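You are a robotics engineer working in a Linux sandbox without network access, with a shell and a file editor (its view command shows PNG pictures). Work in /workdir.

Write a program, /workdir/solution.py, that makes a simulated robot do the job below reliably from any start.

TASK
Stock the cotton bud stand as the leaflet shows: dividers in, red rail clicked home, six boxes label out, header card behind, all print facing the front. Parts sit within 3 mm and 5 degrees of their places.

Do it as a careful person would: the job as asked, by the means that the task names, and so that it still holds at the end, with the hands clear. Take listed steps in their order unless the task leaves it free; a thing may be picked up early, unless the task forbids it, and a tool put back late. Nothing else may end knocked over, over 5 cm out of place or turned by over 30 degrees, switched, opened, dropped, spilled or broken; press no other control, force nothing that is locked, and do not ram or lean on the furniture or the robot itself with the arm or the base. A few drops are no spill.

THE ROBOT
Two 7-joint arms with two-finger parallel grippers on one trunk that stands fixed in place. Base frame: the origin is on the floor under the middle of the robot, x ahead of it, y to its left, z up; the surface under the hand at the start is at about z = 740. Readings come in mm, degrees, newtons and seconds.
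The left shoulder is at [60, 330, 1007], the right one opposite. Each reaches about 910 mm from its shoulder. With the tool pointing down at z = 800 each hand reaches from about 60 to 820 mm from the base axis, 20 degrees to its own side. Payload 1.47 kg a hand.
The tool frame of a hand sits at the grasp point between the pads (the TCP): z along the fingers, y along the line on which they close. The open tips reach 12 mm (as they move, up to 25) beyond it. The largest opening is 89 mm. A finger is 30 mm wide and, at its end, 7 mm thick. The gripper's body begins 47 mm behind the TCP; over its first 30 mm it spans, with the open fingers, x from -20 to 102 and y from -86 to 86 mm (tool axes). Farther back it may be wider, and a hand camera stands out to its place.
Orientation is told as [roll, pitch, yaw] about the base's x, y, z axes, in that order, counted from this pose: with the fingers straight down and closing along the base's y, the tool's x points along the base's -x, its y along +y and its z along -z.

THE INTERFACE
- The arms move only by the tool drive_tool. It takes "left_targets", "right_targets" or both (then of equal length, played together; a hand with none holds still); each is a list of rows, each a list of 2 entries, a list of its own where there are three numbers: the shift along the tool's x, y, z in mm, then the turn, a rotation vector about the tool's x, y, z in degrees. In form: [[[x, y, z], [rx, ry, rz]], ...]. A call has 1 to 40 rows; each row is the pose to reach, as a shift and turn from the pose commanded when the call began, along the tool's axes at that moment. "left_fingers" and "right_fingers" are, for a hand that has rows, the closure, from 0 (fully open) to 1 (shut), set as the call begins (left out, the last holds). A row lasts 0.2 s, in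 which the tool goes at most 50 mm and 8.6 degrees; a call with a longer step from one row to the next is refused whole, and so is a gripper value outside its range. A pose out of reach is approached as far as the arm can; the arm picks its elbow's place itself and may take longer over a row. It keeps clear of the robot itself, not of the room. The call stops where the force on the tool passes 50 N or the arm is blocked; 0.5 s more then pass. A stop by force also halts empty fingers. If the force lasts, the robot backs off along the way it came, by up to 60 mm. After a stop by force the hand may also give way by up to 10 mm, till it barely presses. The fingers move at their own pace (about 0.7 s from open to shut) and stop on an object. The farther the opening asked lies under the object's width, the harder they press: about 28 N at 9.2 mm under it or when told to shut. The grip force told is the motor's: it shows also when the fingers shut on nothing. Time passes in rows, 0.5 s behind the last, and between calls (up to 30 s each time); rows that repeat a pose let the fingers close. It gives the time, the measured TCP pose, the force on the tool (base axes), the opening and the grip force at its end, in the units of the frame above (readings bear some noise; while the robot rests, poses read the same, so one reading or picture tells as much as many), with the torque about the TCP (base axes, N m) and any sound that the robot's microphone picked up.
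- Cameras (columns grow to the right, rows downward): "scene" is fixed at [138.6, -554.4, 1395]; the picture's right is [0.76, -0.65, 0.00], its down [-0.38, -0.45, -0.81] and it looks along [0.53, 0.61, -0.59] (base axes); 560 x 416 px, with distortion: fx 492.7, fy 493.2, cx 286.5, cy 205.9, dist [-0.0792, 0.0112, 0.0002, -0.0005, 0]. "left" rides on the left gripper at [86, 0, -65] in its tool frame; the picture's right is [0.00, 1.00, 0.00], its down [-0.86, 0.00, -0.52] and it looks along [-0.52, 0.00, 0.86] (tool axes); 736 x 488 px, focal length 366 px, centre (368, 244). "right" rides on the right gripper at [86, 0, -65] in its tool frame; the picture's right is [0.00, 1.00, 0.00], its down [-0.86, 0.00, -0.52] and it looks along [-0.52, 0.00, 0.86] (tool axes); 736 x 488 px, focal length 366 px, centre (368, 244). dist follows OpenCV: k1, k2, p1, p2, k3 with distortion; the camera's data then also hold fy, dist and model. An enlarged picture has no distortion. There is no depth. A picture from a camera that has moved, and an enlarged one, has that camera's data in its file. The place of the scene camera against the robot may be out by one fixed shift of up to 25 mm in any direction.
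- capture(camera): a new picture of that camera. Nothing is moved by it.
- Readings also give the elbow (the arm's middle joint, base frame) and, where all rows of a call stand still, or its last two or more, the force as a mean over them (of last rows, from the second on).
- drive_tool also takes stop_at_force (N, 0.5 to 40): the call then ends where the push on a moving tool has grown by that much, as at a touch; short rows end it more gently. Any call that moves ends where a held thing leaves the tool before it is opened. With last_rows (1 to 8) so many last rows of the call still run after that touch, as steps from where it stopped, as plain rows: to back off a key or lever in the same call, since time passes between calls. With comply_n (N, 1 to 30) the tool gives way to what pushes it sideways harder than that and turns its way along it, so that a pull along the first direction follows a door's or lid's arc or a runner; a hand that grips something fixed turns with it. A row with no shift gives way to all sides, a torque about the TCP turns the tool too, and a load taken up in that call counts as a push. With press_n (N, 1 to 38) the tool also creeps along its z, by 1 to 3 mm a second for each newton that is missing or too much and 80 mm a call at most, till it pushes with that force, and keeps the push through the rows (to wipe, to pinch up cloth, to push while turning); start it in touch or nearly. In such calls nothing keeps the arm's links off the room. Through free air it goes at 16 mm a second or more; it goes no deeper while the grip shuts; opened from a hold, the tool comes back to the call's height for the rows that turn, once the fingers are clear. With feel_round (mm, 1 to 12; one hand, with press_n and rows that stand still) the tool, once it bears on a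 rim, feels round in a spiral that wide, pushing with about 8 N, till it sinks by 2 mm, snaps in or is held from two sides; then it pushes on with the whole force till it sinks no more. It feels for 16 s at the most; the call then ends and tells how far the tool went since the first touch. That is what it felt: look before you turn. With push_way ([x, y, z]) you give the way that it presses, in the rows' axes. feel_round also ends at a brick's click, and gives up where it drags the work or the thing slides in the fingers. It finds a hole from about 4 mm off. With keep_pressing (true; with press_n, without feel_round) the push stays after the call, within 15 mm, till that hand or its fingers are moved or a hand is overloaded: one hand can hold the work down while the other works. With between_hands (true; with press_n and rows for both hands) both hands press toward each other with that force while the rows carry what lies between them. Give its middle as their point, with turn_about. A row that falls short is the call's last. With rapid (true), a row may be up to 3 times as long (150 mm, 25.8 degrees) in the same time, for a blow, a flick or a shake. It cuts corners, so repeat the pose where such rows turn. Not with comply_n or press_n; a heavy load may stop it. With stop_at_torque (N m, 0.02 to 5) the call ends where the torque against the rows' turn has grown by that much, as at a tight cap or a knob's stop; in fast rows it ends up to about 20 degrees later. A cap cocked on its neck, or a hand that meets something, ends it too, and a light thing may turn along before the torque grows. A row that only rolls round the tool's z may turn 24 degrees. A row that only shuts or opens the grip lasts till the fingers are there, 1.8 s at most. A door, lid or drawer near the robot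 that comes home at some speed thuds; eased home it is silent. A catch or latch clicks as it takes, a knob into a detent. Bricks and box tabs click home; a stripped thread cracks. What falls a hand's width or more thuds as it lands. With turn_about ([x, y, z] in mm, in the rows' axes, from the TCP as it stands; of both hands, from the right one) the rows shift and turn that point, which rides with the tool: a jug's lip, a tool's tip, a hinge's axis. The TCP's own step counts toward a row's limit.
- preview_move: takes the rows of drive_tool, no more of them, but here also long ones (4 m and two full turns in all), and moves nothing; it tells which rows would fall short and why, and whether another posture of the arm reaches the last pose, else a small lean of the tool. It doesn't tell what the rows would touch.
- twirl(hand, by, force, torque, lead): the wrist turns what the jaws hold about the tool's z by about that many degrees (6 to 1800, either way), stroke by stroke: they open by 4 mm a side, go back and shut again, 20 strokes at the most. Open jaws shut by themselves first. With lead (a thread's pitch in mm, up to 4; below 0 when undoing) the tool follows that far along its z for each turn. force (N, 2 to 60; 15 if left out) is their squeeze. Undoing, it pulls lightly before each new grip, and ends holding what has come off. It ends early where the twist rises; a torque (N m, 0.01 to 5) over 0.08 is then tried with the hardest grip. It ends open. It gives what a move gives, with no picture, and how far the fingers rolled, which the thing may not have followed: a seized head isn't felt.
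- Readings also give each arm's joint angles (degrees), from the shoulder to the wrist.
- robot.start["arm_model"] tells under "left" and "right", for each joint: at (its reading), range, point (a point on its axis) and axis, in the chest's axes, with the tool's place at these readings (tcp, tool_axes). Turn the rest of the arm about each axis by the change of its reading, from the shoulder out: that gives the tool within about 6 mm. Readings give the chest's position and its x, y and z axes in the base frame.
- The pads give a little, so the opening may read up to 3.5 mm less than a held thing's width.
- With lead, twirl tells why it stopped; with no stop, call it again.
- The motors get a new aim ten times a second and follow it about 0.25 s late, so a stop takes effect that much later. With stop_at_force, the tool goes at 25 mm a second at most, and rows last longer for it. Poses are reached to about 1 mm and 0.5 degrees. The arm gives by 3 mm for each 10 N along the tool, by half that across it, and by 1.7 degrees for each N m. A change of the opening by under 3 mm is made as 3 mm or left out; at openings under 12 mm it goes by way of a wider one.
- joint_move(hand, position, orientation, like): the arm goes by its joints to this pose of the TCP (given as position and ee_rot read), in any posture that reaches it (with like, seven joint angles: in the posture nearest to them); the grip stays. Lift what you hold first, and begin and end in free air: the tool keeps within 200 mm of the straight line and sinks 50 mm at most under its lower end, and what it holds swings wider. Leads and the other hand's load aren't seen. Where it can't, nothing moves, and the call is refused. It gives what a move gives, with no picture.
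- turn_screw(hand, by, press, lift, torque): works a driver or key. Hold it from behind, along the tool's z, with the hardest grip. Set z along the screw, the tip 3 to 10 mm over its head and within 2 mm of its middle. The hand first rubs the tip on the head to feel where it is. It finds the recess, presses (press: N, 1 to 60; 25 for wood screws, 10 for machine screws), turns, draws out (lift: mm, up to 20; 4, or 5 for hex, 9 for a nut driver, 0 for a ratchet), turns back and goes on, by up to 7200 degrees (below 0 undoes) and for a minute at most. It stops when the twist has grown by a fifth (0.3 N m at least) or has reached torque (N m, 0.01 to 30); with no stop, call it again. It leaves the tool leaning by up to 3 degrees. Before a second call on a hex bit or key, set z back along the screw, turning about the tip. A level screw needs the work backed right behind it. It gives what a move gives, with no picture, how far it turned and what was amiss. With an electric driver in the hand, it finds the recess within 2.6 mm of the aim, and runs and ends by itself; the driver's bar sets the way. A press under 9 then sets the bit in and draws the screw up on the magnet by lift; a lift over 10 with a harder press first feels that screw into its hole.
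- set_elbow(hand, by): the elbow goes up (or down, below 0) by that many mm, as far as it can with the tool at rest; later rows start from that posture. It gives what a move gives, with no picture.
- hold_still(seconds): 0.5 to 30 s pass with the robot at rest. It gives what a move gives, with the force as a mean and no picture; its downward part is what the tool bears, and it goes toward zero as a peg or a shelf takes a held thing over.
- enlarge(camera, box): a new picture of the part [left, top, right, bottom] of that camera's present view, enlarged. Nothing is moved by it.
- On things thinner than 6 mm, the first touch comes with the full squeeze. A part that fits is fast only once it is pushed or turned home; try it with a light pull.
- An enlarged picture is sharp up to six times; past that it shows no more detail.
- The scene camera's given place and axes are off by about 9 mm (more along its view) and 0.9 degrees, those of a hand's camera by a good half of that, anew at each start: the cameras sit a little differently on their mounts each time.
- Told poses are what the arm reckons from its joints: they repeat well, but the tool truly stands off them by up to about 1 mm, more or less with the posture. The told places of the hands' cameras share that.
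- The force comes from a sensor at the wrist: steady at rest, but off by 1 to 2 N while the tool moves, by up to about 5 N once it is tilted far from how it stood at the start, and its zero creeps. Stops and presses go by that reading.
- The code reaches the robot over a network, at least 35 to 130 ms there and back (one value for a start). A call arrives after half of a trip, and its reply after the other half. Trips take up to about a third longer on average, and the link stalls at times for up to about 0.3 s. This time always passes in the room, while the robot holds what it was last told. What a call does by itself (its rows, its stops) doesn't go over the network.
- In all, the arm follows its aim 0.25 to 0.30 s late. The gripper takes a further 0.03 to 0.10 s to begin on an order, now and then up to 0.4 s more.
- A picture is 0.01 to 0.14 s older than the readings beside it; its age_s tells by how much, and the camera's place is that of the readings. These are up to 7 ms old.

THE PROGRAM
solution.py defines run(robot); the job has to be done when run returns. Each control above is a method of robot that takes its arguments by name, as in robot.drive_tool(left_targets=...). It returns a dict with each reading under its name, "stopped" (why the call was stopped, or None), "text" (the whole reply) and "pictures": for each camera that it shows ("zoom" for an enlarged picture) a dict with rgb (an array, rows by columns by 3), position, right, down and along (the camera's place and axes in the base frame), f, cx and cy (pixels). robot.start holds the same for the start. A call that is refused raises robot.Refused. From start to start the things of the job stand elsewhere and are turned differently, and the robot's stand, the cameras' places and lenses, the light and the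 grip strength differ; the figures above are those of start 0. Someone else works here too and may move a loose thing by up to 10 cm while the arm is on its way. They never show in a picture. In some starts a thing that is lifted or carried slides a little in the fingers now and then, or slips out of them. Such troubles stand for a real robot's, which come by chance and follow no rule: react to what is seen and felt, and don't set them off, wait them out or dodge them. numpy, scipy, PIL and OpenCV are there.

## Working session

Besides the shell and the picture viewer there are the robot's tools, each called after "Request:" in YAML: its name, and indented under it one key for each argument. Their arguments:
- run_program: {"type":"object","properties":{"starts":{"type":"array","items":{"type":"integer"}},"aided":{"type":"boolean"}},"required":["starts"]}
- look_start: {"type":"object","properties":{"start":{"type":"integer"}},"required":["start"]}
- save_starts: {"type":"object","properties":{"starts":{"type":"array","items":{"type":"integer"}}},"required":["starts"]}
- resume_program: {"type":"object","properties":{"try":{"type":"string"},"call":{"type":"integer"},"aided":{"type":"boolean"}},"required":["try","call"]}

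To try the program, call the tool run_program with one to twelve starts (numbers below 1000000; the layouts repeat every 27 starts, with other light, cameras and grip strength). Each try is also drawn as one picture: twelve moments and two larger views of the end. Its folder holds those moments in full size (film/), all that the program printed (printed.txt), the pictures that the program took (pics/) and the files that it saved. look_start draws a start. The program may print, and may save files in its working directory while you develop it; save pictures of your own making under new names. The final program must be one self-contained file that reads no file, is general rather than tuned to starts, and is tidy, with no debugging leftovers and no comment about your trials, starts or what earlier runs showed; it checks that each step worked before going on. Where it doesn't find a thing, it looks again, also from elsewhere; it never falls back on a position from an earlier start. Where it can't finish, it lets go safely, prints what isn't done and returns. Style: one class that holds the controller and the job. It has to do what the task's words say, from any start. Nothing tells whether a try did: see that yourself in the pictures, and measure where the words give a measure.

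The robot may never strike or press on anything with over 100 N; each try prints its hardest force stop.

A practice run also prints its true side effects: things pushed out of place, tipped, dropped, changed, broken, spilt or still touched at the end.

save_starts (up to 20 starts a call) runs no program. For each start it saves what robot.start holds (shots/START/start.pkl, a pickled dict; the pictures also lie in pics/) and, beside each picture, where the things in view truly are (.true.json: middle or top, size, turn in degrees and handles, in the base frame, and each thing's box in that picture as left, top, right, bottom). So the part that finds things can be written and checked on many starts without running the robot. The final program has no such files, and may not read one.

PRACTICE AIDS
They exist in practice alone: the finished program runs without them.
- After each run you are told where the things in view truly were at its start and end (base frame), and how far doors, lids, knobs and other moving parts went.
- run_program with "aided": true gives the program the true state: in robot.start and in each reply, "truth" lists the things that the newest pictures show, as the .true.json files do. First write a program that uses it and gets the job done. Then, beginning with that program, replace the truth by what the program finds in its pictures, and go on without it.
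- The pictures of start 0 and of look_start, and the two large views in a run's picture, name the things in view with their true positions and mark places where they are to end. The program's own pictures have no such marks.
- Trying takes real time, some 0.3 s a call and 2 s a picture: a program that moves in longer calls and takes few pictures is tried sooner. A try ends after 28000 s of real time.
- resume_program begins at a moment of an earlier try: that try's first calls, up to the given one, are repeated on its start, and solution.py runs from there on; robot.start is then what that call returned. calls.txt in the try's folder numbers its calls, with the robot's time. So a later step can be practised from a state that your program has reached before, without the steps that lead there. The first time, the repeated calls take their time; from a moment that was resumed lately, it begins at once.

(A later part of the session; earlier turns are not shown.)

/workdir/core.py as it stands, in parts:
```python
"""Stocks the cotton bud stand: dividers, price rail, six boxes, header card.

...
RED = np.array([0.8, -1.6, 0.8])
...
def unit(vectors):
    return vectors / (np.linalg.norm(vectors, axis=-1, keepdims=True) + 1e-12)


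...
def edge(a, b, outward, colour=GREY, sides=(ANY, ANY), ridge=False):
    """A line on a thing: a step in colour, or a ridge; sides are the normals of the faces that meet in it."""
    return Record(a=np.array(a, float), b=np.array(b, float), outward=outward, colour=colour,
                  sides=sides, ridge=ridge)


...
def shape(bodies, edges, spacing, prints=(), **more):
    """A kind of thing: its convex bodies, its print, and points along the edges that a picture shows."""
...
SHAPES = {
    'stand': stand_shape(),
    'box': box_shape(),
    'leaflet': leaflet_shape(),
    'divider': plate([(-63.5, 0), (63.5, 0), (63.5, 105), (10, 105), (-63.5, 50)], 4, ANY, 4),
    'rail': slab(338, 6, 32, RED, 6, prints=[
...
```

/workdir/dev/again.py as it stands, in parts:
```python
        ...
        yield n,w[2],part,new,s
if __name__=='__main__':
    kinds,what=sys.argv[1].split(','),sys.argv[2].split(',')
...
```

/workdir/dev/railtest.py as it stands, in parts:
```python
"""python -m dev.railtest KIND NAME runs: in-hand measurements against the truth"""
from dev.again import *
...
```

View /workdir/m.png

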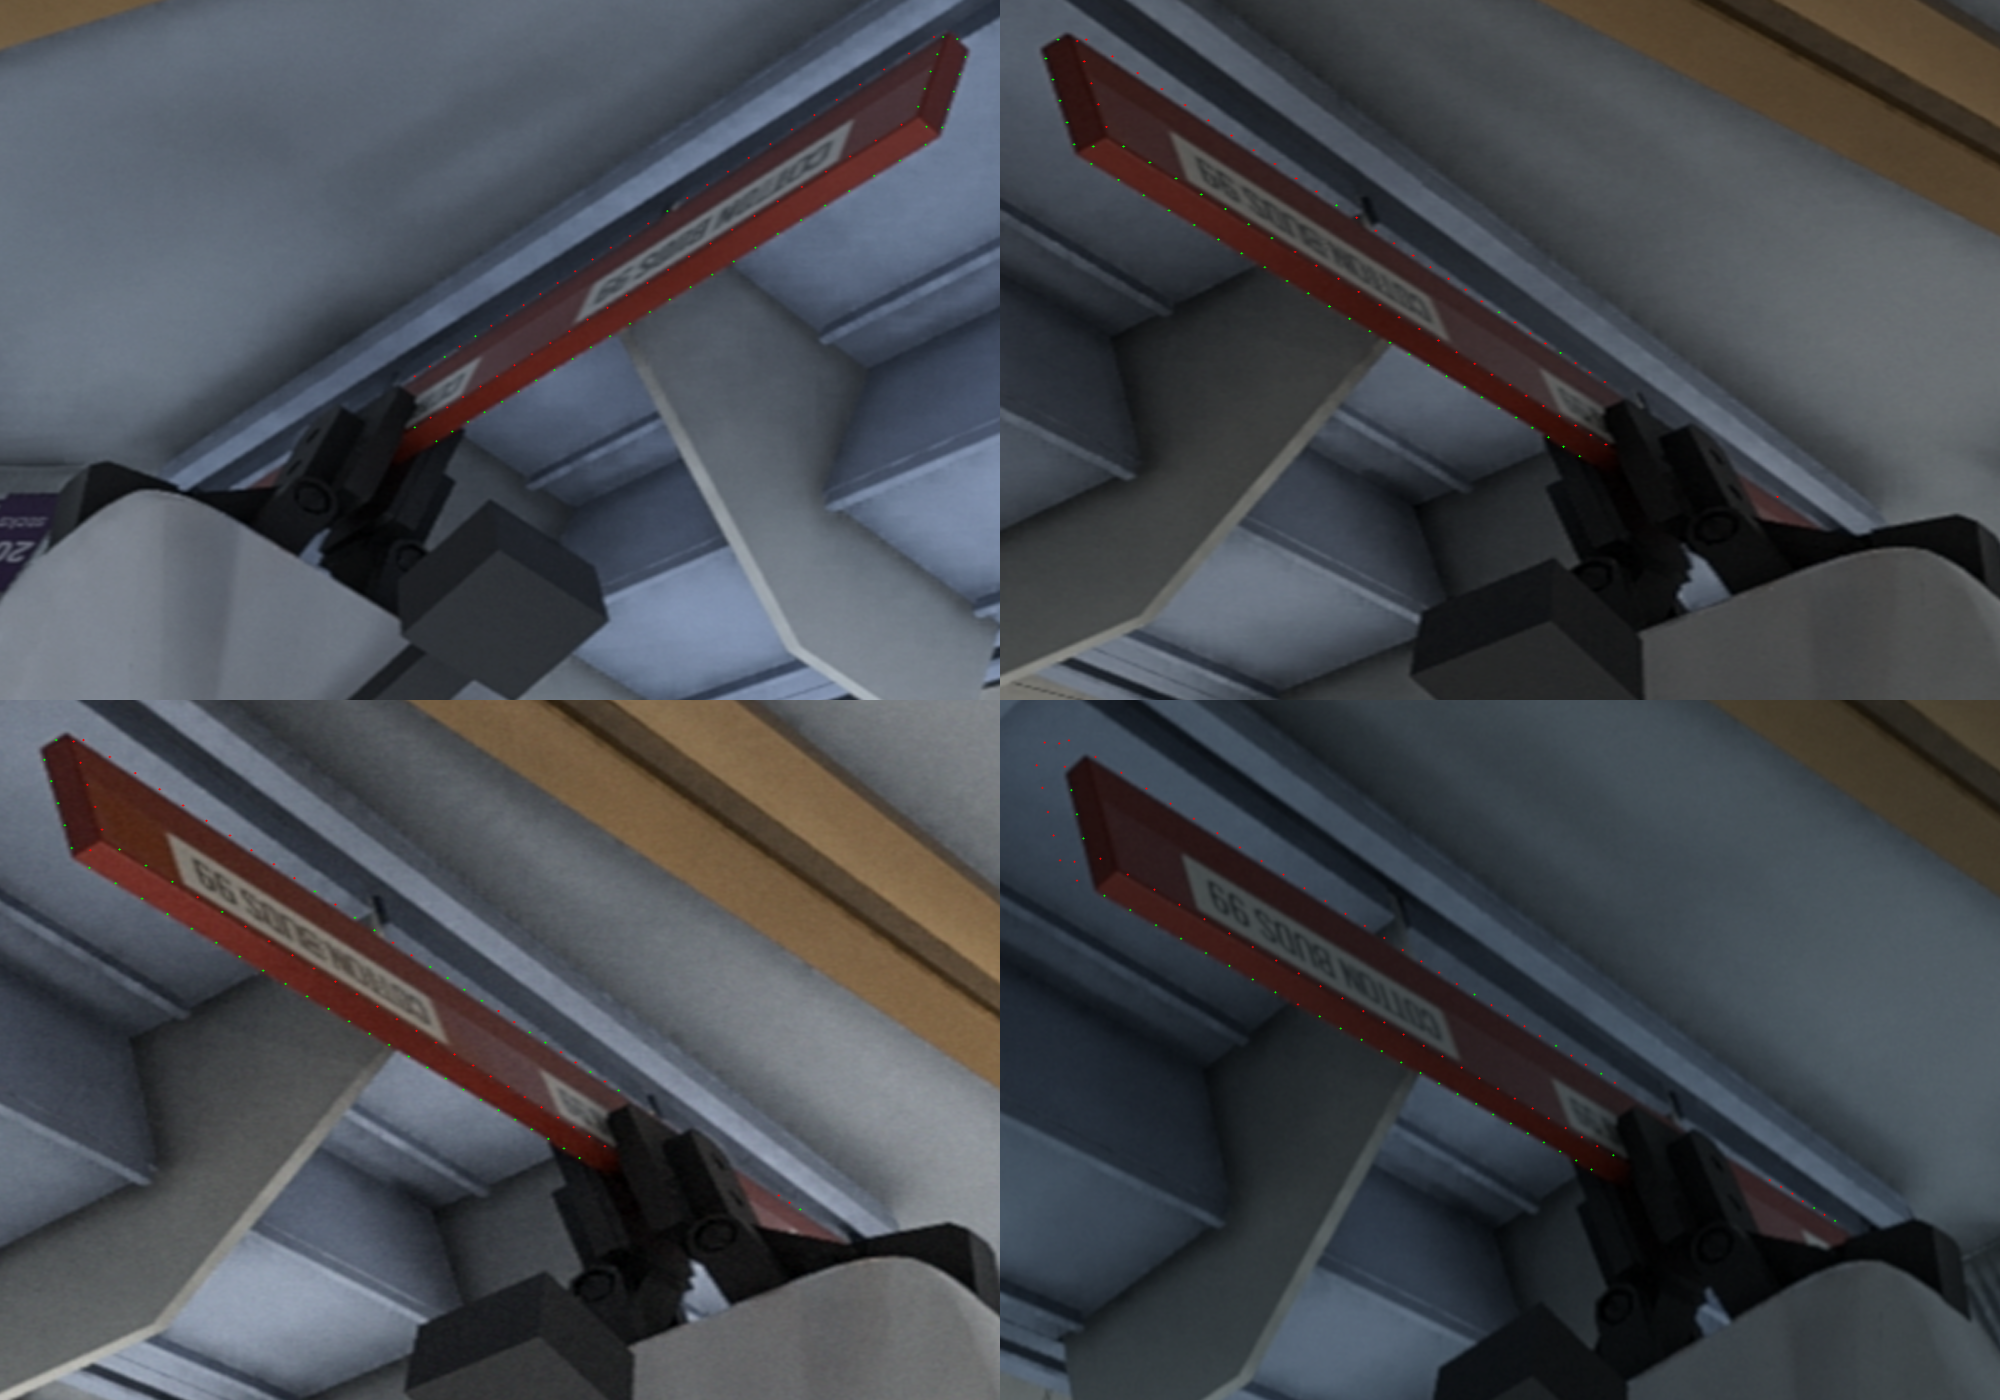

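```bash
cd /workdir && export OMP_NUM_THREADS=1 OPENBLAS_NUM_THREADS=1 && cat > t5.py <<'E'
import sys,core,numpy as np
from core import *
def variant(th,lo,ends):
    ring=np.array([[-169,0,lo],[169,0,lo],[169,0,32],[-169,0,32]],float);normals = unit(np.cross(Y, np.roll(ring, -1, 0) - ring))
    half, edges = Y * th / 2, []
    for a, b, normal, before in zip(ring, np.roll(ring, -1, 0), normals, np.roll(normals, 1, 0)):
        edges.append(edge(a - half, a + half, normal + before, RED, (normal, before)))
        for s in (1, -1): edges+=[edge(a + s * half, b + s * half, normal + s * Y, RED, (normal, s * Y))]*(ends if abs(normal[0])>.5 else 1)
    return shape([np.vstack([ring - half, ring + half])], edges, 6, thickness=6, prints=SHAPES['rail'].prints)
th,lo,ends=float(sys.argv[1]),float(sys.argv[2]),int(sys.argv[3])
SHAPES['rail']=variant(th,lo,ends)
import glob,runpy
sys.argv=['x','rail','price rail']+sorted(glob.glob('runs/04[68]_*'))
runpy.run_module('dev.railtest',run_name='__main__')
E
for v in "6 0 3" "5.4 0 1" "6 2 1" "5.6 1.5 3" "5.2 0.5 3"; do echo "== $v"; python t5.py $v; done
```

```text
== 6 0 3
48 mean [ 0.8  -0.41  0.07 -0.1 ] sd [0.08 0.93 0.48 0.49]
046_start107 157 [ 0.66  0.79 -0.22 -0.21]
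046_start107 163 [ 0.75  1.75  0.37 -0.12]
046_start110 152 [ 0.73 -0.09  0.07 -0.88]
046_start110 158 [ 0.74 -0.62 -0.14 -1.07]
046_start111 149 [ 0.71 -0.82  0.37  0.33]
046_start111 155 [ 0.66 -0.91  0.28  0.41]
046_start113 151 [ 0.65 -0.3   0.32 -0.21]
046_start113 157 [ 0.7   0.3   0.54 -0.7 ]
046_start114 186 [ 0.63 -0.37 -0.04  0.95]
046_start114 192 [ 0.66 -0.8   0.2  -0.14]
046_start115 154 [0.74 0.16 0.21 0.47]
048_start131 153 [ 0.68 -2.35  0.94  0.52]
048_start131 159 [ 0.74 -1.84  0.48 -0.01]
== 5.4 0 1
48 mean [ 0.86  0.04 -0.    1.16] sd [0.05 1.11 0.46 0.66]
046_start107 163 [0.86 0.6  0.24 2.78]
046_start110 152 [0.74 0.75 0.13 0.58]
048_start131 159 [0.77 5.04 0.5  1.37]
== 6 2 1
48 mean [ 0.83  0.13 -0.08  0.86] sd [0.07 1.05 0.47 0.47]
046_start107 157 [ 0.74  0.51 -0.27  0.61]
046_start113 151 [0.73 0.48 0.18 0.46]
046_start113 157 [ 0.69 -0.02  0.32  0.18]
048_start126 190 [ 0.7   0.53 -0.36  0.7 ]
048_start127 171 [ 0.7  -0.75  0.41  0.86]
048_start127 177 [ 0.69 -0.8  -0.21  1.44]
048_start131 159 [0.76 5.45 0.41 0.7 ]
== 5.6 1.5 3
48 mean [ 0.85  0.29 -0.07  1.98] sd [0.07 0.86 0.48 0.7 ]
046_start106 160 [ 0.89 -0.75 -0.28  2.67]
046_start107 157 [ 0.86 -0.39 -0.27  2.74]
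046_start107 163 [0.87 0.53 0.28 3.45]
046_start110 152 [ 0.74  1.77 -0.06  1.53]
046_start110 158 [ 0.73  1.07 -0.28  1.96]
046_start113 157 [0.69 0.39 0.22 1.27]
046_start114 186 [ 0.75  1.22 -0.17  3.31]
046_start114 192 [0.84 0.63 0.04 3.02]
046_start115 160 [0.84 0.66 0.37 2.5 ]
048_start123 160 [ 0.83 -0.04 -0.05  3.29]
048_start124 158 [ 0.96 -1.17 -0.75  2.61]
048_start124 164 [ 0.9  -0.33 -0.66  2.59]
048_start125 230 [ 0.85  1.8  -0.58  2.6 ]
048_start126 190 [ 0.71  0.63 -0.21  0.99]
048_start127 171 [ 0.73 -0.73  0.4   1.85]
048_start127 177 [ 0.73 -0.85 -0.14  2.45]
048_start129 153 [ 0.8   1.35 -1.48  2.83]
048_start129 159 [ 0.91  0.41 -0.68  2.75]
048_start131 153 [ 0.78 -1.63  0.98  2.59]
048_start131 159 [ 0.74 -0.71  0.52  2.21]
== 5.2 0.5 3
48 mean [ 0.82  0.14 -0.09  1.46] sd [0.06 0.93 0.49 0.8 ]
046_start107 157 [ 0.72 -0.67 -0.44  2.22]
046_start107 163 [0.81 0.4  0.1  3.16]
046_start110 152 [0.67 0.96 0.19 0.55]
046_start110 158 [ 0.65  1.28 -0.46  1.42]
046_start114 186 [ 0.69  1.31 -0.35  2.42]
048_start123 160 [ 0.88 -0.29 -0.15  3.3 ]
048_start131 153 [ 0.78 -1.26  0.87  2.63]
```

```bash
cd /workdir && ls && wc -l src/*.py && ls runs | tail -15 && cat src/a_shapes.py
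```

```text
build.py
core.py
dev
ev.sh
lay.png
lay.py
lg.sh
m.png
m2.png
m3.png
o.png
o1
o2
old
p
pics
res.sh
runs
shots
solution.py
src
start0
t.py
t2.py
t3.py
t4.py
t5.py
t6.py
tab.py
   412 src/a_shapes.py
   385 src/b_motion.py
   226 src/c_vision.py
   207 src/d_finding.py
   211 src/e_planning.py
   311 src/f_hands.py
   369 src/g_mending.py
   143 src/h_job.py
  2264 total
047_start96
047_start98
047_start99
048_start121
048_start122
048_start123
048_start124
048_start125
048_start126
048_start127
048_start128
048_start129
048_start130
048_start131
048_start132
"""Stocks the cotton bud stand: dividers, price rail, six boxes, header card.

Things are found by fitting models of their edges to the hand cameras' pictures; the stand serves
to calibrate those cameras. Grasps and paths are planned against a model of everything in view.
While one hand puts a part in, the other one watches it from the side.

Poses are 4 x 4 matrices in mm. A thing's own frame lies in the middle of its underside, with x
along its length, y toward its back and z up.
"""
import heapq
from contextlib import suppress
from functools import lru_cache
from itertools import chain, combinations, islice, product
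from types import SimpleNamespace as Record

import cv2
import numpy as np
from scipy import ndimage
from scipy.spatial import ConvexHull, KDTree
from scipy.spatial.transform import Rotation

X, Y, Z = np.eye(3)
HANDS = ('left', 'right')
OTHER = {'left': 'right', 'right': 'left'}
SIDE = {'left': 1, 'right': -1}
TABLE = 740.0
TOOL_DOWN = np.diag([-1.0, 1.0, -1.0])
FULL_OPENING = 88.7
COLUMN, WRIST_REACH, UTMOST_REACH = 165.0, 641.0, 647.0

# Heights and ledges in the stand's frame.
LOW_FLOOR, HIGH_FLOOR, RIB = 18.0, 66.0, 6.0
DIVIDER_SEAT, RAIL_SEAT, CARD_SEAT = 6.0, 6.0, 36.0
LANE = 115.0
GROOVE_Y, CARD_Y = -70.3, 71.3
REST_SLOT = 20.0
LIFT = {'divider': 32, 'rail': 20, 'box': 14, 'card': 32}
RUB = {'divider': 1.6, 'rail': 2.2, 'card': 3.0}

# How far a fit may move a camera (mm, degrees), or a thing that may lie anyhow.
FIXED, LOOSE = (1e-3, 1e-3), (1.0, 0.15)
FREE = np.full(6, 4.0)

# Ways in which the colour falls across an edge, from its inside to its outside.
GREY = np.array([1, 1, 1]) / 3
DARK = -GREY
YELLOW = np.array([0.4, 0.4, -0.8])
RED = np.array([0.8, -1.6, 0.8])
WOOD = np.array([0.9, 0.0, -0.9])
ANY = np.zeros(3)


def shift(x=0.0, y=0.0, z=0.0):
    return np.array([[1, 0, 0, x], [0, 1, 0, y], [0, 0, 1, z], [0, 0, 0, 1]], float)


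def turn(axis, degrees, about=(0.0, 0.0, 0.0)):
    pose = shift()
    pose[:3, :3] = cv2.Rodrigues(np.radians(degrees) * np.asarray(axis, float))[0]
    pose[:3, 3] = about - pose[:3, :3] @ about
    return pose


def frame(x_axis, y_axis, z_axis, origin):
    return np.vstack([np.column_stack([x_axis, y_axis, z_axis, origin]), [0, 0, 0, 1]])


def inv(pose):
    return np.linalg.inv(pose)


def carry(pose, points):
    return (pose[:3, :3] @ np.transpose(points)).T + pose[:3, 3]


def unit(vectors):
    return vectors / (np.linalg.norm(vectors, axis=-1, keepdims=True) + 1e-12)


def to_step(pose):
    """A pose as six numbers: its shift and its rotation vector in degrees."""
    return np.concatenate([pose[:3, 3], np.degrees(cv2.Rodrigues(pose[:3, :3])[0].ravel())])


def from_step(step):
    return shift(*step[:3]) @ turn(step[3:], 1.0)


def roll_pitch_yaw(tool):
    turned = tool[:3, :3] @ TOOL_DOWN
    yaw = np.degrees(np.arctan2(turned[1, 0], turned[0, 0]))
    rest = turn(Z, -yaw)[:3, :3] @ turned
    return np.r_[np.degrees(np.arctan2([-rest[1, 2], -rest[2, 0]], [rest[1, 1], rest[0, 0]])), yaw]


def gap(a, b):
    """How far two poses lie apart, in mm and in degrees."""
    step = to_step(inv(a) @ b)
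    return np.linalg.norm(step[:3]), np.linalg.norm(step[3:])


def between(a, b, mm, degrees):
    """Poses on the straight way from a to b, the last one being b."""
    step = to_step(inv(a) @ b)
    count = int(max(np.linalg.norm(step[:3]) / mm, np.linalg.norm(step[3:]) / degrees)) + 1
    return [a @ from_step(step * k / count) for k in range(1, count + 1)]


def through(poses, mm, degrees):
    """Poses on straight ways from each of these to the next."""
    return [pose for a, b in zip(poses, poses[1:]) for pose in between(a, b, mm, degrees)]


def levelled(pose):
    """The nearest pose that stands upright on the table."""
    return shift(*pose[:2, 3], TABLE) @ turn(Z, np.degrees(np.arctan2(pose[1, 0], pose[0, 0])))


def upright(pose):
    """The pose of a plate that no longer leans to either face."""
    return pose @ turn(X, -np.degrees(np.arctan2(pose[2, 1], pose[2, 2])))


def grounded(pose, model):
    """The pose raised or lowered till a shape just touches the table."""
    return shift(z=TABLE - carry(pose, model.corners)[:, 2].min()) @ pose


def moved(thing, move=np.eye(4), **changes):
    """A copy of a thing, or of any record with a pose."""
    return Record(**{**vars(thing), 'pose': move @ thing.pose, **changes})


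def centre(thing):
    return carry(thing.pose, thing.model.middle)


def block(xs, ys, zs):
    return np.array(list(product(xs, ys, zs)), float)


def grid(span, step):
    steps = np.arange(-round(span / step), round(span / step) + 1) * step
    return np.array(list(product(steps, steps)), float)


def bulk(bodies, spacing):
    """Convex bodies, given by their corners, as eight planes each and as points along their edges."""
    solids, rims = [], []
    for corners in bodies:
        planes = ConvexHull(corners).equations
        planes = planes[np.unique(planes.round(3) + 0.0, axis=0, return_index=True)[1]]
        solids.append(np.resize(planes, (8, 4)))
        on = np.abs(corners @ planes[:, :3].T + planes[:, 3]) < 1e-3
        for (a, on_a), (b, on_b) in combinations(zip(corners, on), 2):
            if (on_a & on_b).sum() > 1:
                rims.append(np.linspace(a, b, int(np.linalg.norm(b - a) / spacing) + 2))
    return Record(solids=np.array(solids), rims=np.unique(np.vstack(rims).round(2), axis=0))


def joined(placed):
    """One bulk of several, each given with its pose."""
    return Record(solids=np.vstack([each.solids @ inv(pose) for each, pose in placed]),
                  rims=np.vstack([carry(pose, each.rims) for each, pose in placed]))


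def solids_of(things):
    return np.vstack([np.zeros((0, 8, 4))] + [thing.model.solids @ inv(thing.pose) for thing in things])


def distance(points, solids):
    """How far each point at least lies from the nearest solid; below zero inside it."""
    planes = solids.transpose(1, 0, 2).reshape(-1, 4).astype(np.float32)
    heights = planes[:, :3] @ points.reshape(-1, 3).T.astype(np.float32) + planes[:, 3:]
    return heights.reshape(8, len(solids), *points.shape[:-1]).max(0).min(0, initial=np.inf)


def clearance(mover, poses, around, enough=10.0):
    """How near a bulk comes to another one in these poses, where that is less than enough."""
    placed = np.vstack([carry(pose, mover.rims) for pose in poses])
    low, high = placed.min(0) - enough, placed.max(0) + enough
    normals = around.solids[..., :3]
    apart = (normals @ (low + high) - np.abs(normals) @ (high - low)) / 2 + around.solids[..., 3]
    solids = around.solids[(apart < 0).all(1)]
    rims = around.rims[((around.rims > low) & (around.rims < high)).all(1)]
    least = min(distance(placed, solids).min(), enough)
    if len(rims) and least > 0:
        least = min(least, distance(np.vstack([carry(inv(pose), rims) for pose in poses]), mover.solids).min())
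    return least


def in_free_air(mover, pose, around, room, sag):
    """Whether a bulk has so much room all round, even if it hangs lower by sag."""
    return all(clearance(mover, [shift(z=-drop) @ pose], around, room) >= room for drop in {0, sag})


def hidden(points, eye, solids):
    """Which points a solid hides from the eye."""
    planes = solids.transpose(1, 0, 2).reshape(-1, 4)
    start = (planes[:, :3] @ points.T + planes[:, 3:] + 0.3).astype(np.float32)
    rate = (planes[:, :3] @ eye + planes[:, 3] + 0.3).astype(np.float32)[:, None] - start
    crossing = -start / np.where(np.abs(rate) < 1e-6, 1e-6, rate)
    enters = np.where(rate < 0, crossing, 0).reshape(8, len(solids), len(points)).max(0)
    leaves = np.where(rate < 0, 1, crossing).reshape(8, len(solids), len(points)).min(0)
    return (np.maximum(enters, 0) < np.minimum(leaves, 1)).any(0)


def edge(a, b, outward, colour=GREY, sides=(ANY, ANY), ridge=False):
    """A line on a thing: a step in colour, or a ridge; sides are the normals of the faces that meet in it."""
    return Record(a=np.array(a, float), b=np.array(b, float), outward=outward, colour=colour,
                  sides=sides, ridge=ridge)


def imprint(points, beside, normal, colour):
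    """Print on a face: at its points there is more of a colour than at those moved beside them."""
    return Record(points=np.vstack([points, points + beside]), normal=normal, colour=colour)


def shape(bodies, edges, spacing, prints=(), **more):
    """A kind of thing: its convex bodies, its print, and points along the edges that a picture shows."""
    owners, points = [], []
    for line in edges:
        count = max(1, round(np.linalg.norm(line.b - line.a) / spacing))
        owners += [line] * count
        points += [line.a + (line.b - line.a) * (k + 0.5) / count for k in range(count)]
    columns = {name: np.array([getattr(line, name) for line in owners])
               for name in ('outward', 'colour', 'sides', 'ridge')}
    lines = np.array([(e.a, e.b) for e in edges if np.linalg.norm(e.b - e.a) > 27])
    return Record(corners=bodies[0], middle=bodies[0].mean(0), points=np.array(points), lines=lines,
                  along=unit(np.array([e.b - e.a for e in owners])), prints=prints,
                  **vars(bulk(bodies, 6)), **columns, **more)


def plate(outline, thickness, colour, spacing, **more):
    """A shape that has this outline in x and z, given counterclockwise, all through its y."""
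    ring = np.array([[x, 0, z] for x, z in outline], float)
    normals = unit(np.cross(Y, np.roll(ring, -1, 0) - ring))
    half, edges = Y * thickness / 2, []
    for a, b, normal, before in zip(ring, np.roll(ring, -1, 0), normals, np.roll(normals, 1, 0)):
        edges.append(edge(a - half, a + half, normal + before, colour, (normal, before)))
        for s in (1, -1):
            edges.append(edge(a + s * half, b + s * half, normal + s * Y, colour, (normal, s * Y)))
    return shape([np.vstack([ring - half, ring + half])], edges, spacing, thickness=thickness, **more)


def slab(length, thickness, height, colour, spacing, **more):
    outline = [(-length / 2, 0), (length / 2, 0), (length / 2, height), (-length / 2, height)]
    return plate(outline, thickness, colour, spacing, **more)


def stand_shape():
    low, high = LOW_FLOOR, HIGH_FLOOR
    bodies = [block((-174.5, 174.5), (-80.5, 80.5), (0, low)),
              block((-174.5, 174.5), (-1.4, 80.5), (0, high))]
    edges = [edge((-169, -73.9, low), (169, -73.9, low), Y),
             edge((-169, -80.5, low), (169, -80.5, low), -Y),
             edge((-99, 69.1, high), (99, 69.1, high), Y),
             edge((-99, 73.55, high), (99, 73.55, high), -Y),
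             edge((-169, 80.5, high), (169, 80.5, high), Y)]
    for s in (1, -1):
        for x, outward in ((55.0 * s, s * X), (60.05 * s, -s * X)):
            edges += [edge((x, -65, low), (x, -22, low), outward),
                      edge((x, -1.4, low + 3), (x, -1.4, high - 3), outward),
                      edge((x, 3, high), (x, 47, high), outward),
                      edge((x, 53, high), (x, 61, high), outward)]
        edges += [edge((56.5 * s, 62.3, high), (58.5 * s, 62.3, high), -Y),
                  edge((100.5 * s, 70.5, high), (100.5 * s, 72.2, high), -s * X)]
        for front, back, top in ((-80.5, -1.4, low + 14), (-1.4, 80.5, high + 14)):
            bodies.append(block((170.7 * s, 174.5 * s), (front, back), (0, top)))
            for x, outward in ((174.5 * s, s * X), (170.7 * s, -s * X)):
                edges.append(edge((x, front + 1, top), (x, back - 2, top), outward))
    for lane in (-LANE, 0, LANE):
        edges.append(edge((lane - 53, -66.65, low), (lane + 53, -66.65, low), -Y))
        for y, top in ((-18.75, low + RIB), (-0.15, high + RIB), (49.9, high + RIB)):
            for s in (1, -1):
                edges.append(edge((lane - 45, y + 1.3 * s, top), (lane + 45, y + 1.3 * s, top), s * Y))
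    for y, top in ((-18.75, low + RIB), (-0.15, high + RIB), (49.9, high + RIB)):
        bodies.append(block((-170, 170), (y - 1.2, y + 1.2), (0, top)))
    return shape(bodies, edges, 6)


def box_shape():
    """A box is clear; it is known by its lid's rim, sticker and tabs, and by its labels."""
    top, edges = 76.0, []
    for s in (1, -1):
        edges += [edge((-50, 21 * s, top), (50, 21 * s, top), s * Y, ridge=True),
                  edge((-50, 21.3 * s, 0.3), (50, 21.3 * s, 0.3), s * Y - Z, ANY),
                  edge((-36 - 14 * s, 21.5 * s, 63.5), (50, 21.5 * s, 63.5), Z),
                  edge((-36 - 14 * s, 21.5 * s, 15), (50, 21.5 * s, 15), -Z),
                  edge((45 * s, -6, top), (45 * s, 6, top), -s * X),
                  edge((53.5 * s, -6, 66.5), (53.5 * s, 6, 66.5), Z, DARK, ridge=True),
                  edge((53.5 * s, -6, 57.5), (53.5 * s, 6, 57.5), -Z),
                  edge((53.5 * s, -19, 0), (53.5 * s, 19, 0), s * X - Z, ANY)]
        for t in (1, -1):
            edges += [edge((53 * s, 9 * t, top), (53 * s, 19 * t, top), s * X, ridge=True),
                      edge((46 * s, 7 * t, top), (51 * s, 7 * t, top), t * Y),
                      edge((53.3 * s, 21.3 * t, 20), (53.3 * s, 21.3 * t, 62), s * X + t * Y, ANY, (s * X, t * Y))]
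    for y, left, right, low, high in ((-21.5, -52, -24, 15, 63.5), (21.5, -43.6, -12.3, 29.4, 46.3)):
        edges += [edge((left + 2, y, z), (right - 2, y, z), way * Z, DARK) for z, way in ((low, -1), (high, 1))]
        edges += [edge((x, y, low + 2), (x, y, high - 2), way * X, DARK) for x, way in ((left, -1), (right, 1))]
    angles = np.linspace(0, 2 * np.pi, 41)
    oval = np.column_stack([20 + 20.05 * np.cos(angles), 13.05 * np.sin(angles), 0 * angles + top])
    edges += [edge(a, b, unit(np.cross(b - a, Z)), YELLOW) for a, b in zip(oval, oval[1:])]
    prints = [imprint(block(np.arange(8, 33, 3), np.arange(-8, 9, 4), [top]), -40 * X, Z, YELLOW),
              imprint(block(np.arange(-48, -27, 3), [-21.5], np.arange(19, 61, 4)), 76 * X, -Y, DARK),
              imprint(block(np.arange(-41, -14, 2), [21.5], np.arange(32, 45, 4)), 56 * X, Y, DARK)]
    return shape([block((-53.5, 53.5), (-21.5, 21.5), (0, top))], edges, 3.5, prints, thickness=43.0)


def leaflet_shape():
    corners = np.array([(-210, -96.5, 0), (210, -96.5, 0), (210, 38, 265), (-210, 38, 265)], float)
    edges = [edge(a, b, unit(a + b - 2 * corners.mean(0)))
             for a, b in zip(corners, np.roll(corners, -1, 0))]
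    return shape([np.vstack([corners, corners[:2] * (1, -1, 1)])], edges, 12)


SHAPES = {
    'stand': stand_shape(),
    'box': box_shape(),
    'leaflet': leaflet_shape(),
    'divider': plate([(-63.5, 0), (63.5, 0), (63.5, 105), (10, 105), (-63.5, 50)], 4, ANY, 4),
    'rail': slab(338, 6, 32, RED, 6, prints=[
        imprint(block(x + np.arange(-32, 33, 4), [-3], (20, 23, 26)), -15 * Z, -Y, GREY) for x in (-112, 0, 112)]),
    'card': slab(200, 4, 190, DARK, 7, prints=[
        imprint(block(np.arange(-70, 71, 2), [-2], (157, 160, 163)), -130 * Z, -Y, GREY)]),
    'divider rest': slab(150, 50, 30, WOOD, 6),
    'rail rest': slab(360, 40, 14, WOOD, 10),
    'card rest': slab(220, 75, 30, WOOD, 8),
}
BODY_CORNERS = np.vstack([block((-22, 22), (-52, 52), [-47]), [(110, 0, -58)]])
FOREARM = bulk([block((-55, 405), (-55, 55), (-55, 55))], 25)


def stocked(parts):
    """The shape of the stand with parts in it, each given by its shape and its pose in the stand."""
    placed = [(SHAPES['stand'], np.eye(4))] + parts
    whole = {**vars(SHAPES['stand']), **vars(joined(placed))}
    whole['points'] = np.vstack([carry(pose, each.points) for each, pose in placed])
    for name in ('outward', 'along', 'sides'):
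        whole[name] = np.concatenate([getattr(each, name) @ pose[:3, :3].T for each, pose in placed])
    for name in ('colour', 'ridge'):
        whole[name] = np.concatenate([getattr(each, name) for each, _ in placed])
    return Record(**whole)


def fingertip(opening):
    """How far the tips reach beyond the TCP."""
    return np.sqrt(55.0 ** 2 - (opening / 2 - 8.5) ** 2) - 30


@lru_cache(None)
def gripper(opening, stub=0):
    """The hand's bulk in the tool frame, fingers first, without the last stub mm of their tips."""
    pad, tip = opening / 2, fingertip(opening)
    swing = np.arcsin((pad - 8.5) / 55) + np.radians(26.5)
    knuckle = 35 + 56 * np.sin(swing), 56 * np.cos(swing) - 91
    fingers = []
    for half, profile in (
            (15, [(pad, tip - stub), (pad + 7, tip - stub), (pad + 7, tip - 8), (pad, tip - 8)]),
            (15, [(pad, tip - 8), (pad + 14, tip - 8), (pad + 14, tip - 42), (pad, tip - 42)]),
            (15, [(pad, tip - 42), (pad + 14, tip - 42), (pad + 33, tip - 57), (pad + 33, tip - 66),
                  (pad, tip - 66)]),
            (7, [(pad + 33, tip - 57), knuckle, (50, -95), (pad, tip - 66)])):
        for s in (1, -1):
            fingers.append(np.array([(x, y * s, z) for x in (-half, half) for y, z in profile]))
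    body = [np.vstack([block((-22, 22), (-52, 52), [-47]), block((-38, 38), (-52, 52), (-95, -160))]),
            np.vstack([block((70, 110), (-15, 15), (-58, -102)), block([35], (-15, 15), (-112, -138))]),
            block((-58, -35), (-25, 25), (-82, -122)),
            block((-42, 42), (-42, 42), (-160, -280))]
    return bulk(fingers + body, 16)


def withdrawn(kind, grasp, spare):
    """The step back along the fingers that takes all of their width off a part, with so many mm to spare."""
    own = carry(inv(grasp.tool), SHAPES[kind].rims)
    overlap = fingertip(grasp.width) - own[np.abs(own[:, 0]) < 19, 2].min(initial=np.inf)
    return shift(z=-max(overlap, grasp.depth) - spare)


@lru_cache(None)
def grasps(kind, anyhow=False):
    """Ways to pinch a part: the tool's pose in the part's frame, the width held, and a cost.

    The fingers take the faces and come from above. Anyhow, they come from all sides, and they may
    also take the upper and the lower edge; the divider's edges only near its low end.
    """
    model, found = SHAPES[kind], []
    middle, size = model.rims.mean(0) * (1, 0, 1), np.ptp(model.corners, axis=0).max()
    rims = bulk([model.corners], 1).rims
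    pad = block(np.arange(-13.5, 14, 3), [0], np.arange(-37, 0, 2))
    tilts = np.array([8, 15, 22, 30, 40, 50, 60, 65, 70, 75, 80, 90])
    tilts = np.arange(0, 360, 15) if anyhow else np.r_[0, tilts, -tilts]
    edgewise = turn(Y, -18.4 * (kind == 'divider')) @ turn(X, 90)
    for closing, tilt, across in product([np.eye(4), edgewise][:1 + anyhow], tilts, range(-12, 13, 1 + anyhow)):
        axes = closing @ turn(Y, tilt) @ frame(*TOOL_DOWN, 0 * X)
        ray = middle + across * size / 24 * axes[:3, 0] + np.outer(np.arange(-220, 220, 0.25), axes[:3, 2])
        inside = ray[distance(ray, model.solids) <= 0]
        depths = (10, 12, 15, 18, 26, 34, 42) + (model.thickness - 0.5,) * (closing is edgewise)
        for entry, depth in product(inside[:1], depths):
            tips = shift(*entry) @ axes @ shift(z=depth)
            touched = pad[distance(carry(tips, pad), model.solids) <= 0]
            own = carry(inv(tips), rims)
            held = own[(np.abs(own[:, 0]) < 15) & (own[:, 2] < 0), 1]
            if len(touched) < (20 if closing is edgewise else 28) or not len(held) or np.ptp(held) > 80:
                continue
            width = round(np.ptp(held))
            lever = np.linalg.norm((carry(tips, touched.mean(0)) - middle) * (1, anyhow, anyhow))
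            cost = lever / np.sqrt(touched.var(0).sum()) / 4 + 45 / len(touched) + 20 / depth
            for spin in (0, 180):
                tool = tips @ shift(0, (held.max() + held.min()) / 2, -fingertip(width)) @ turn(Z, spin)
                found.append(Record(tool=tool, depth=depth, width=width, cost=cost))
    return found
```

```bash
cd /workdir && cat t5.py | head -60; cat src/c_vision.py
```

```text
import sys,core,numpy as np
from core import *
def variant(th,lo,ends):
    ring=np.array([[-169,0,lo],[169,0,lo],[169,0,32],[-169,0,32]],float);normals = unit(np.cross(Y, np.roll(ring, -1, 0) - ring))
    half, edges = Y * th / 2, []
    for a, b, normal, before in zip(ring, np.roll(ring, -1, 0), normals, np.roll(normals, 1, 0)):
        edges.append(edge(a - half, a + half, normal + before, RED, (normal, before)))
        for s in (1, -1): edges+=[edge(a + s * half, b + s * half, normal + s * Y, RED, (normal, s * Y))]*(ends if abs(normal[0])>.5 else 1)
    return shape([np.vstack([ring - half, ring + half])], edges, 6, thickness=6, prints=SHAPES['rail'].prints)
th,lo,ends=float(sys.argv[1]),float(sys.argv[2]),int(sys.argv[3])
SHAPES['rail']=variant(th,lo,ends)
import glob,runpy
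sys.argv=['x','rail','price rail']+sorted(glob.glob('runs/04[68]_*'))
runpy.run_module('dev.railtest',run_name='__main__')

    # ---- Pictures ----

    def picture(self, hand, focus=None):
        """A view from a hand at rest, enlarged around the focus points if there are any."""
        tool = self.tool(hand)
        if focus is None:
            shot = self.robot.capture(camera=hand)['pictures'][hand]
        else:
            lens = self.robot.start['pictures'][hand]
            plain = Record(camera=tool @ self.mount[hand], f=lens['f'], centre=(lens['cx'], lens['cy']))
            pixels, size = self.project(plain, focus)[0], np.array(lens['rgb'].shape[1::-1])
            half = size / 2 * np.clip((np.ptp(pixels, axis=0) / size).max() * 1.2, 0.2, 1)
            middle = np.clip((pixels.min(0) + pixels.max(0)) / 2, half, size - half)
            box = np.r_[middle - half, middle + half].round().astype(int).tolist()
            shot = self.robot.enlarge(camera=hand, box=box)['pictures']['zoom']
        white = self.white.setdefault(hand, np.median(shot['rgb'].reshape(-1, 3), axis=0) + 1)
        other = OTHER[hand]
        hands = [gripper(self.opening(hand)).solids[:9] @ inv(tool),
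                 gripper(self.opening(other)).solids @ inv(self.tool(other))]
        return Record(hand=hand, tool=tool, camera=tool @ self.mount[hand], f=shot['f'],
                      centre=np.array([shot['cx'], shot['cy']]) - 0.5,
                      image=(shot['rgb'] / white).astype(np.float32),
                      hands=np.vstack(hands) - (0, 0, 0, 2.0), maps={})

    def look(self, hand, target, eye, spin=0):
        self.aim(hand, np.asarray(target, float), np.asarray(eye, float), spin)
        self.settle()
        return self.picture(hand)

    @staticmethod
    def project(view, points):
        """The pixels of points, and their depths."""
        seen = (points - view.camera[:3, 3]) @ view.camera[:3, :3]
        depth = np.maximum(seen[..., 2], 1)
        return seen[..., :2] / depth[..., None] * view.f + view.centre, depth

    @staticmethod
    def framed(view, pixels, border=4):
        return ((pixels > border) & (pixels < np.array(view.image.shape[1::-1]) - border - 1)).all(-1)

    def screens(self, group):
        """The solids of all known things that are not in a group."""
        names = [thing.name for thing in group]
        return solids_of(thing for thing in self.things.values() if not thing.lost and thing.name not in names)

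    def sight(self, thing, view, solids, stride=1):
        """The edge points of a thing that no solid hides, and how each should look in the view.

        Where both faces of an edge show well, the one that looks more upward is the brighter one;
        but not on a dark thing.
        """
        model, eye, axes = thing.model, view.camera[:3, 3], thing.pose[:3, :3]
        local, sides, colour = model.points[::stride], model.sides[::stride], model.colour[::stride]
        slant = (sides * unit(carry(inv(thing.pose), eye) - local)[:, None]).sum(2).min(1)[:, None]
        crease, across = slant > 0, sides[:, 1] - sides[:, 0]
        fall = np.sign((-across @ axes[2]).round(1)) * (colour != DARK).any(1)
        outward = np.where(crease, across * fall[:, None], model.outward[::stride])
        points = carry(thing.pose, local)
        (pixels, along, across), (depth, _, _) = self.project(view, points + 0.1 * np.array(
            [0 * local, model.along[::stride], outward]) @ axes.T)
        along, across, least = along - pixels, across - pixels, 0.015 * view.f / depth
        normal = unit(along[:, ::-1] * (-1, 1))
        facing = (normal * across).sum(1)
        keep = (depth > 20) & (np.linalg.norm(along, axis=1) > least) & (np.abs(facing) > least)
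        keep[keep] = ~hidden(points[keep], eye, solids)
        return Record(local=local[keep], points=points[keep], pixels=pixels[keep],
                      normal=(normal * np.sign(facing)[:, None])[keep], ridge=model.ridge[::stride][keep],
                      colour=np.where(crease, GREY * (slant > 0.06), colour)[keep])

    @staticmethod
    def match(view, seen, reach):
        """Looks for each edge point within reach pixels across its edge: offsets and strengths."""
        steps = np.arange(-reach - 3, reach + 3.1, 0.5)
        across = seen.pixels[:, None] + seen.normal[:, None] * steps[:, None]
        along = seen.normal[:, None, ::-1] * (-1, 1)
        profile = np.mean([cv2.remap(view.image, (across + k * along).astype(np.float32), None,
                                     cv2.INTER_CUBIC, borderMode=cv2.BORDER_REPLICATE)
                           for k in (-1.5, 0, 1.5)], axis=0)
        slope = -2 * ndimage.gaussian_filter1d(profile, 1.4, axis=1, order=1, mode='nearest')
        bend = -5 * ndimage.gaussian_filter1d(profile, 1.8, axis=1, order=2, mode='nearest')
        signed = (np.where(seen.ridge[:, None, None], bend, slope) * seen.colour[:, None]).sum(2)
        response = np.where(seen.colour.any(1)[:, None], signed, np.sqrt((slope ** 2).mean(2)))
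        response /= 0.3 + 0.7 * profile.mean((1, 2))[:, None]
        before, here, after = response[:, 4:-6], response[:, 5:-5], response[:, 6:-4]
        steps = steps[5:-5]
        peaks = np.where((here >= before) & (here > after) & (here > 0), here, 0)
        best = np.argmax(np.sqrt(peaks) * np.exp(-0.5 * (steps / reach) ** 2), axis=1)
        a, b, c, strength = (v[np.arange(len(best)), best] for v in (before, here, after, peaks))
        offset = steps[best] + np.clip(0.25 * (a - c) / np.minimum(a - 2 * b + c, -1e-6), -0.5, 0.5)
        return offset, strength

    def fit(self, things, views, reaches=(5, 3, 2, 2), loose=None, hints=None):
        """Moves things, and a little the cameras, till the things' edges lie on those in the views.

        Each thing comes with its slack: the spread of six small steps about its pivot. Loose is
        the same for each camera. With hints, one for each view of how the things seem moved in it,
        a step common to all cameras is sought too. Gives the views with their cameras moved. Each
        thing's score is then the share of its visible edge points that were found.
        """
        loose = [(0.3, 0.06)] * len(views) if loose is None else loose
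        spread = np.concatenate([thing.slack for thing in things] + [np.repeat(s, 3) for s in loose]
                                + [np.repeat((8, 1) if hints else (1e-4, 1e-4), 3)])
        steps = np.zeros((len(things) + len(views) + 1, 6))
        origins, cameras = [thing.pose @ shift(*thing.pivot) for thing in things], [v.camera for v in views]
        views = [Record(**vars(view)) for view in views]
        for view, step, hint in zip(views, steps[len(things):], hints or ()):
            step[:] = to_step(inv(hint @ view.camera) @ view.camera)
            view.camera = inv(hint) @ view.camera
        others = self.screens(things)
        for reach in reaches:
            solids = np.vstack([others, solids_of(things)])
            pairs = []
            for (i, thing), (j, view) in product(enumerate(things), enumerate(views)):
                seen = self.sight(thing, view, np.vstack([solids, view.hands]))
                inside = self.framed(view, seen.pixels)
                if inside.any():
                    seen = Record(**{key: value[inside] for key, value in vars(seen).items()})
                    offset, strength = self.match(view, seen, reach)
                    pairs.append(Record(i=i, j=j, seen=seen, strength=strength,
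                                        goal=seen.pixels + seen.normal * offset[:, None]))
            for _ in range(3):
                normal, right = np.diag(spread ** -2.0), -steps.ravel() / spread ** 2
                for pair in pairs:
                    thing, view = things[pair.i], views[pair.j]
                    point = carry(inv(view.camera) @ thing.pose, pair.seen.local)
                    flat, n = point[:, :2] / point[:, 2:], pair.seen.normal
                    pair.miss = ((pair.goal - view.centre - flat * view.f) * n).sum(1)
                    pair.leeway = np.maximum(0.45 * view.f / point[:, 2], 1)
                    pull = np.column_stack([n, -(flat * n).sum(1)]) * view.f / point[:, 2:]
                    own = pull @ view.camera[:3, :3].T @ thing.pose[:3, :3]
                    rows = np.zeros((len(n), len(steps), 6))
                    rows[:, pair.i] = np.c_[own, np.radians(np.cross(pair.seen.local - thing.pivot, own))]
                    rows[:, -1] = rows[:, len(things) + pair.j] = -np.c_[pull, np.radians(np.cross(point, pull))]
                    rows = rows.reshape(len(n), -1)
                    weight = np.clip(pair.strength / 0.08 - 0.2, 0, 1) / (1 + (pair.miss * 4 / reach) ** 2)
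                    normal += rows.T @ (rows * weight[:, None])
                    right += rows.T @ (pair.miss * weight)
                steps += np.linalg.solve(normal, right).reshape(-1, 6)
                for thing, origin, step in zip(things, origins, steps):
                    thing.pose = origin @ from_step(step) @ shift(*-thing.pivot)
                for view, camera, step in zip(views, cameras, steps[len(things):]):
                    view.common = from_step(steps[-1])
                    view.camera = camera @ view.common @ from_step(step)
        for i, thing in enumerate(things):
            found = [(p.strength > 0.02) & (np.abs(p.miss) < p.leeway) for p in pairs if p.i == i]
            thing.count = sum(map(len, found))
            thing.score = sum(map(np.sum, found)) / (thing.count + 5)
        return views

    def printed(self, thing, views):
        """Above zero if the views show a thing's print where it should be, below zero if it is missing."""
        total, solids = 0.0, np.vstack([self.screens([thing]), solids_of([thing])])
        for view, mark in product(views, thing.model.prints):
            points, eye = carry(thing.pose, mark.points), view.camera[:3, 3]
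            pixels = self.project(view, points)[0]
            shown = self.framed(view, pixels) & ~hidden(points, eye, np.vstack([solids, view.hands]))
            shown = shown.reshape(2, -1).all(0)
            if shown.any() and unit(eye - points[0]) @ thing.pose[:3, :3] @ mark.normal > 0.2:
                u, v = pixels.reshape(2, -1, 2)[:, shown].round().astype(int).T
                on, off = view.image[v, u].mean(0)
                contrast = (on - off) @ mark.colour / (0.1 + (on + off).mean() / 2)
                total += shown.mean() * (np.clip(contrast / 0.14, 0, 2) - 1)
        return total

    def right_way_round(self, thing, views, doubt=0.45):
        """A thing's pose, turned over if its print speaks for that by more than the doubt."""
        poses = [thing.pose @ turn(axis, 180, thing.model.middle) for axis in (0 * X, Z, X, Y)]
        return poses[np.argmax([self.printed(moved(thing, pose=pose), views) - doubt * (pose is not poses[0])
                                for pose in poses])]

    @staticmethod
    def edge_maps(view, colour, blur):
        """For twelve directions, how near each pixel lies to an edge of that colour and direction, up to 120."""
        key = tuple(colour), blur
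        if key not in view.maps:
            smooth = cv2.GaussianBlur(view.image, (0, 0), 0.8)
            light = 0.3 + 0.7 * cv2.blur(smooth.mean(2), (7, 7))
            channel = smooth @ (colour if np.any(colour) else GREY).astype(np.float32)
            du, dv = (cv2.Sobel(channel, -1, *order) / -8 / light for order in ((1, 0), (0, 1)))
            maps = []
            for angle in np.radians(np.arange(12) * 30):
                c, s = float(np.cos(angle)), float(np.sin(angle))
                facing = du * c + dv * s
                strength = (facing if np.any(colour) else np.abs(facing)) - np.abs(du * s - dv * c)
                strength = np.clip(strength / 0.05 - 0.1, 0, 1)
                strength = cv2.dilate(strength, np.ones((2 * (blur // 2) + 1,) * 2, np.uint8))
                strength = cv2.GaussianBlur(strength, (0, 0), blur * 0.5)
                maps.append(strength - 0.7 * cv2.blur(strength, (8 * blur + 9,) * 2))
            view.maps[key] = (np.array(maps) * 120).round().astype(np.int8)
        return view.maps[key]

    def scan(self, things, views, plane, places, angles, step, solids=np.zeros((0, 8, 4))):
        """Tries things as one group at many places and angles in a plane.

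        Gives, for the best angles at the best places, a score and the move that brings them there.
        """
        found, middle = [], places.mean(0)
        offsets = (places - middle) @ plane[:3, :2].T
        for angle in angles:
            group = [moved(thing, plane @ shift(*middle) @ turn(Z, angle) @ inv(plane)) for thing in things]
            blocking = np.vstack([solids_of(group), solids])
            total, inside, count = np.zeros(len(places)), np.zeros(len(places)), 0
            for thing, view in product(group, views):
                stride = round(np.sqrt(len(thing.model.points)) / 5)
                seen = self.sight(thing, view, np.vstack([blocking, view.hands]), stride)
                range_to = np.linalg.norm(carry(plane, (*middle, 0)) - view.camera[:3, 3])
                blur = min((1, 2, 3, 5, 8), key=lambda b: abs(b - 0.7 * step * view.f / range_to))
                x, y, z = (np.float32(carry(inv(view.camera), seen.points).T[..., None])
                           + np.float32((offsets @ view.camera[:3, :3]).T[:, None]))
                scale, (rows, columns) = np.float32(view.f) / np.maximum(z, 1), view.image.shape[:2]
                u, v = ((w * scale + np.float32(c + 0.5)).astype(np.int32) for w, c in zip((x, y), view.centre))
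                framed = (u > 4) & (u < columns - 5) & (v > 4) & (v < rows - 5)
                way = np.round(np.degrees(np.arctan2(*seen.normal.T[::-1])) / 30).astype(np.int32) % 12
                cells = ((way[:, None] * rows + v) * columns + u) * framed
                for colour in set(map(tuple, seen.colour)):
                    own = (seen.colour == colour).all(1)
                    total += (self.edge_maps(view, np.array(colour), blur).take(cells[own]) * framed[own]).sum(0)
                inside += framed.sum(0)
                count += len(way)
            scores = total / np.maximum(inside, 0.5 * count + 1)
            best = np.argmax(scores)
            found.append((scores[best], plane @ shift(*places[best]) @ turn(Z, angle) @ inv(plane)))
        scores = np.array([score for score, _ in found])
        peaks = scores == ndimage.maximum_filter1d(scores, 5, mode='nearest')
        return sorted((hit for hit, peak in zip(found, peaks) if peak), key=lambda hit: -hit[0])[:3]
```

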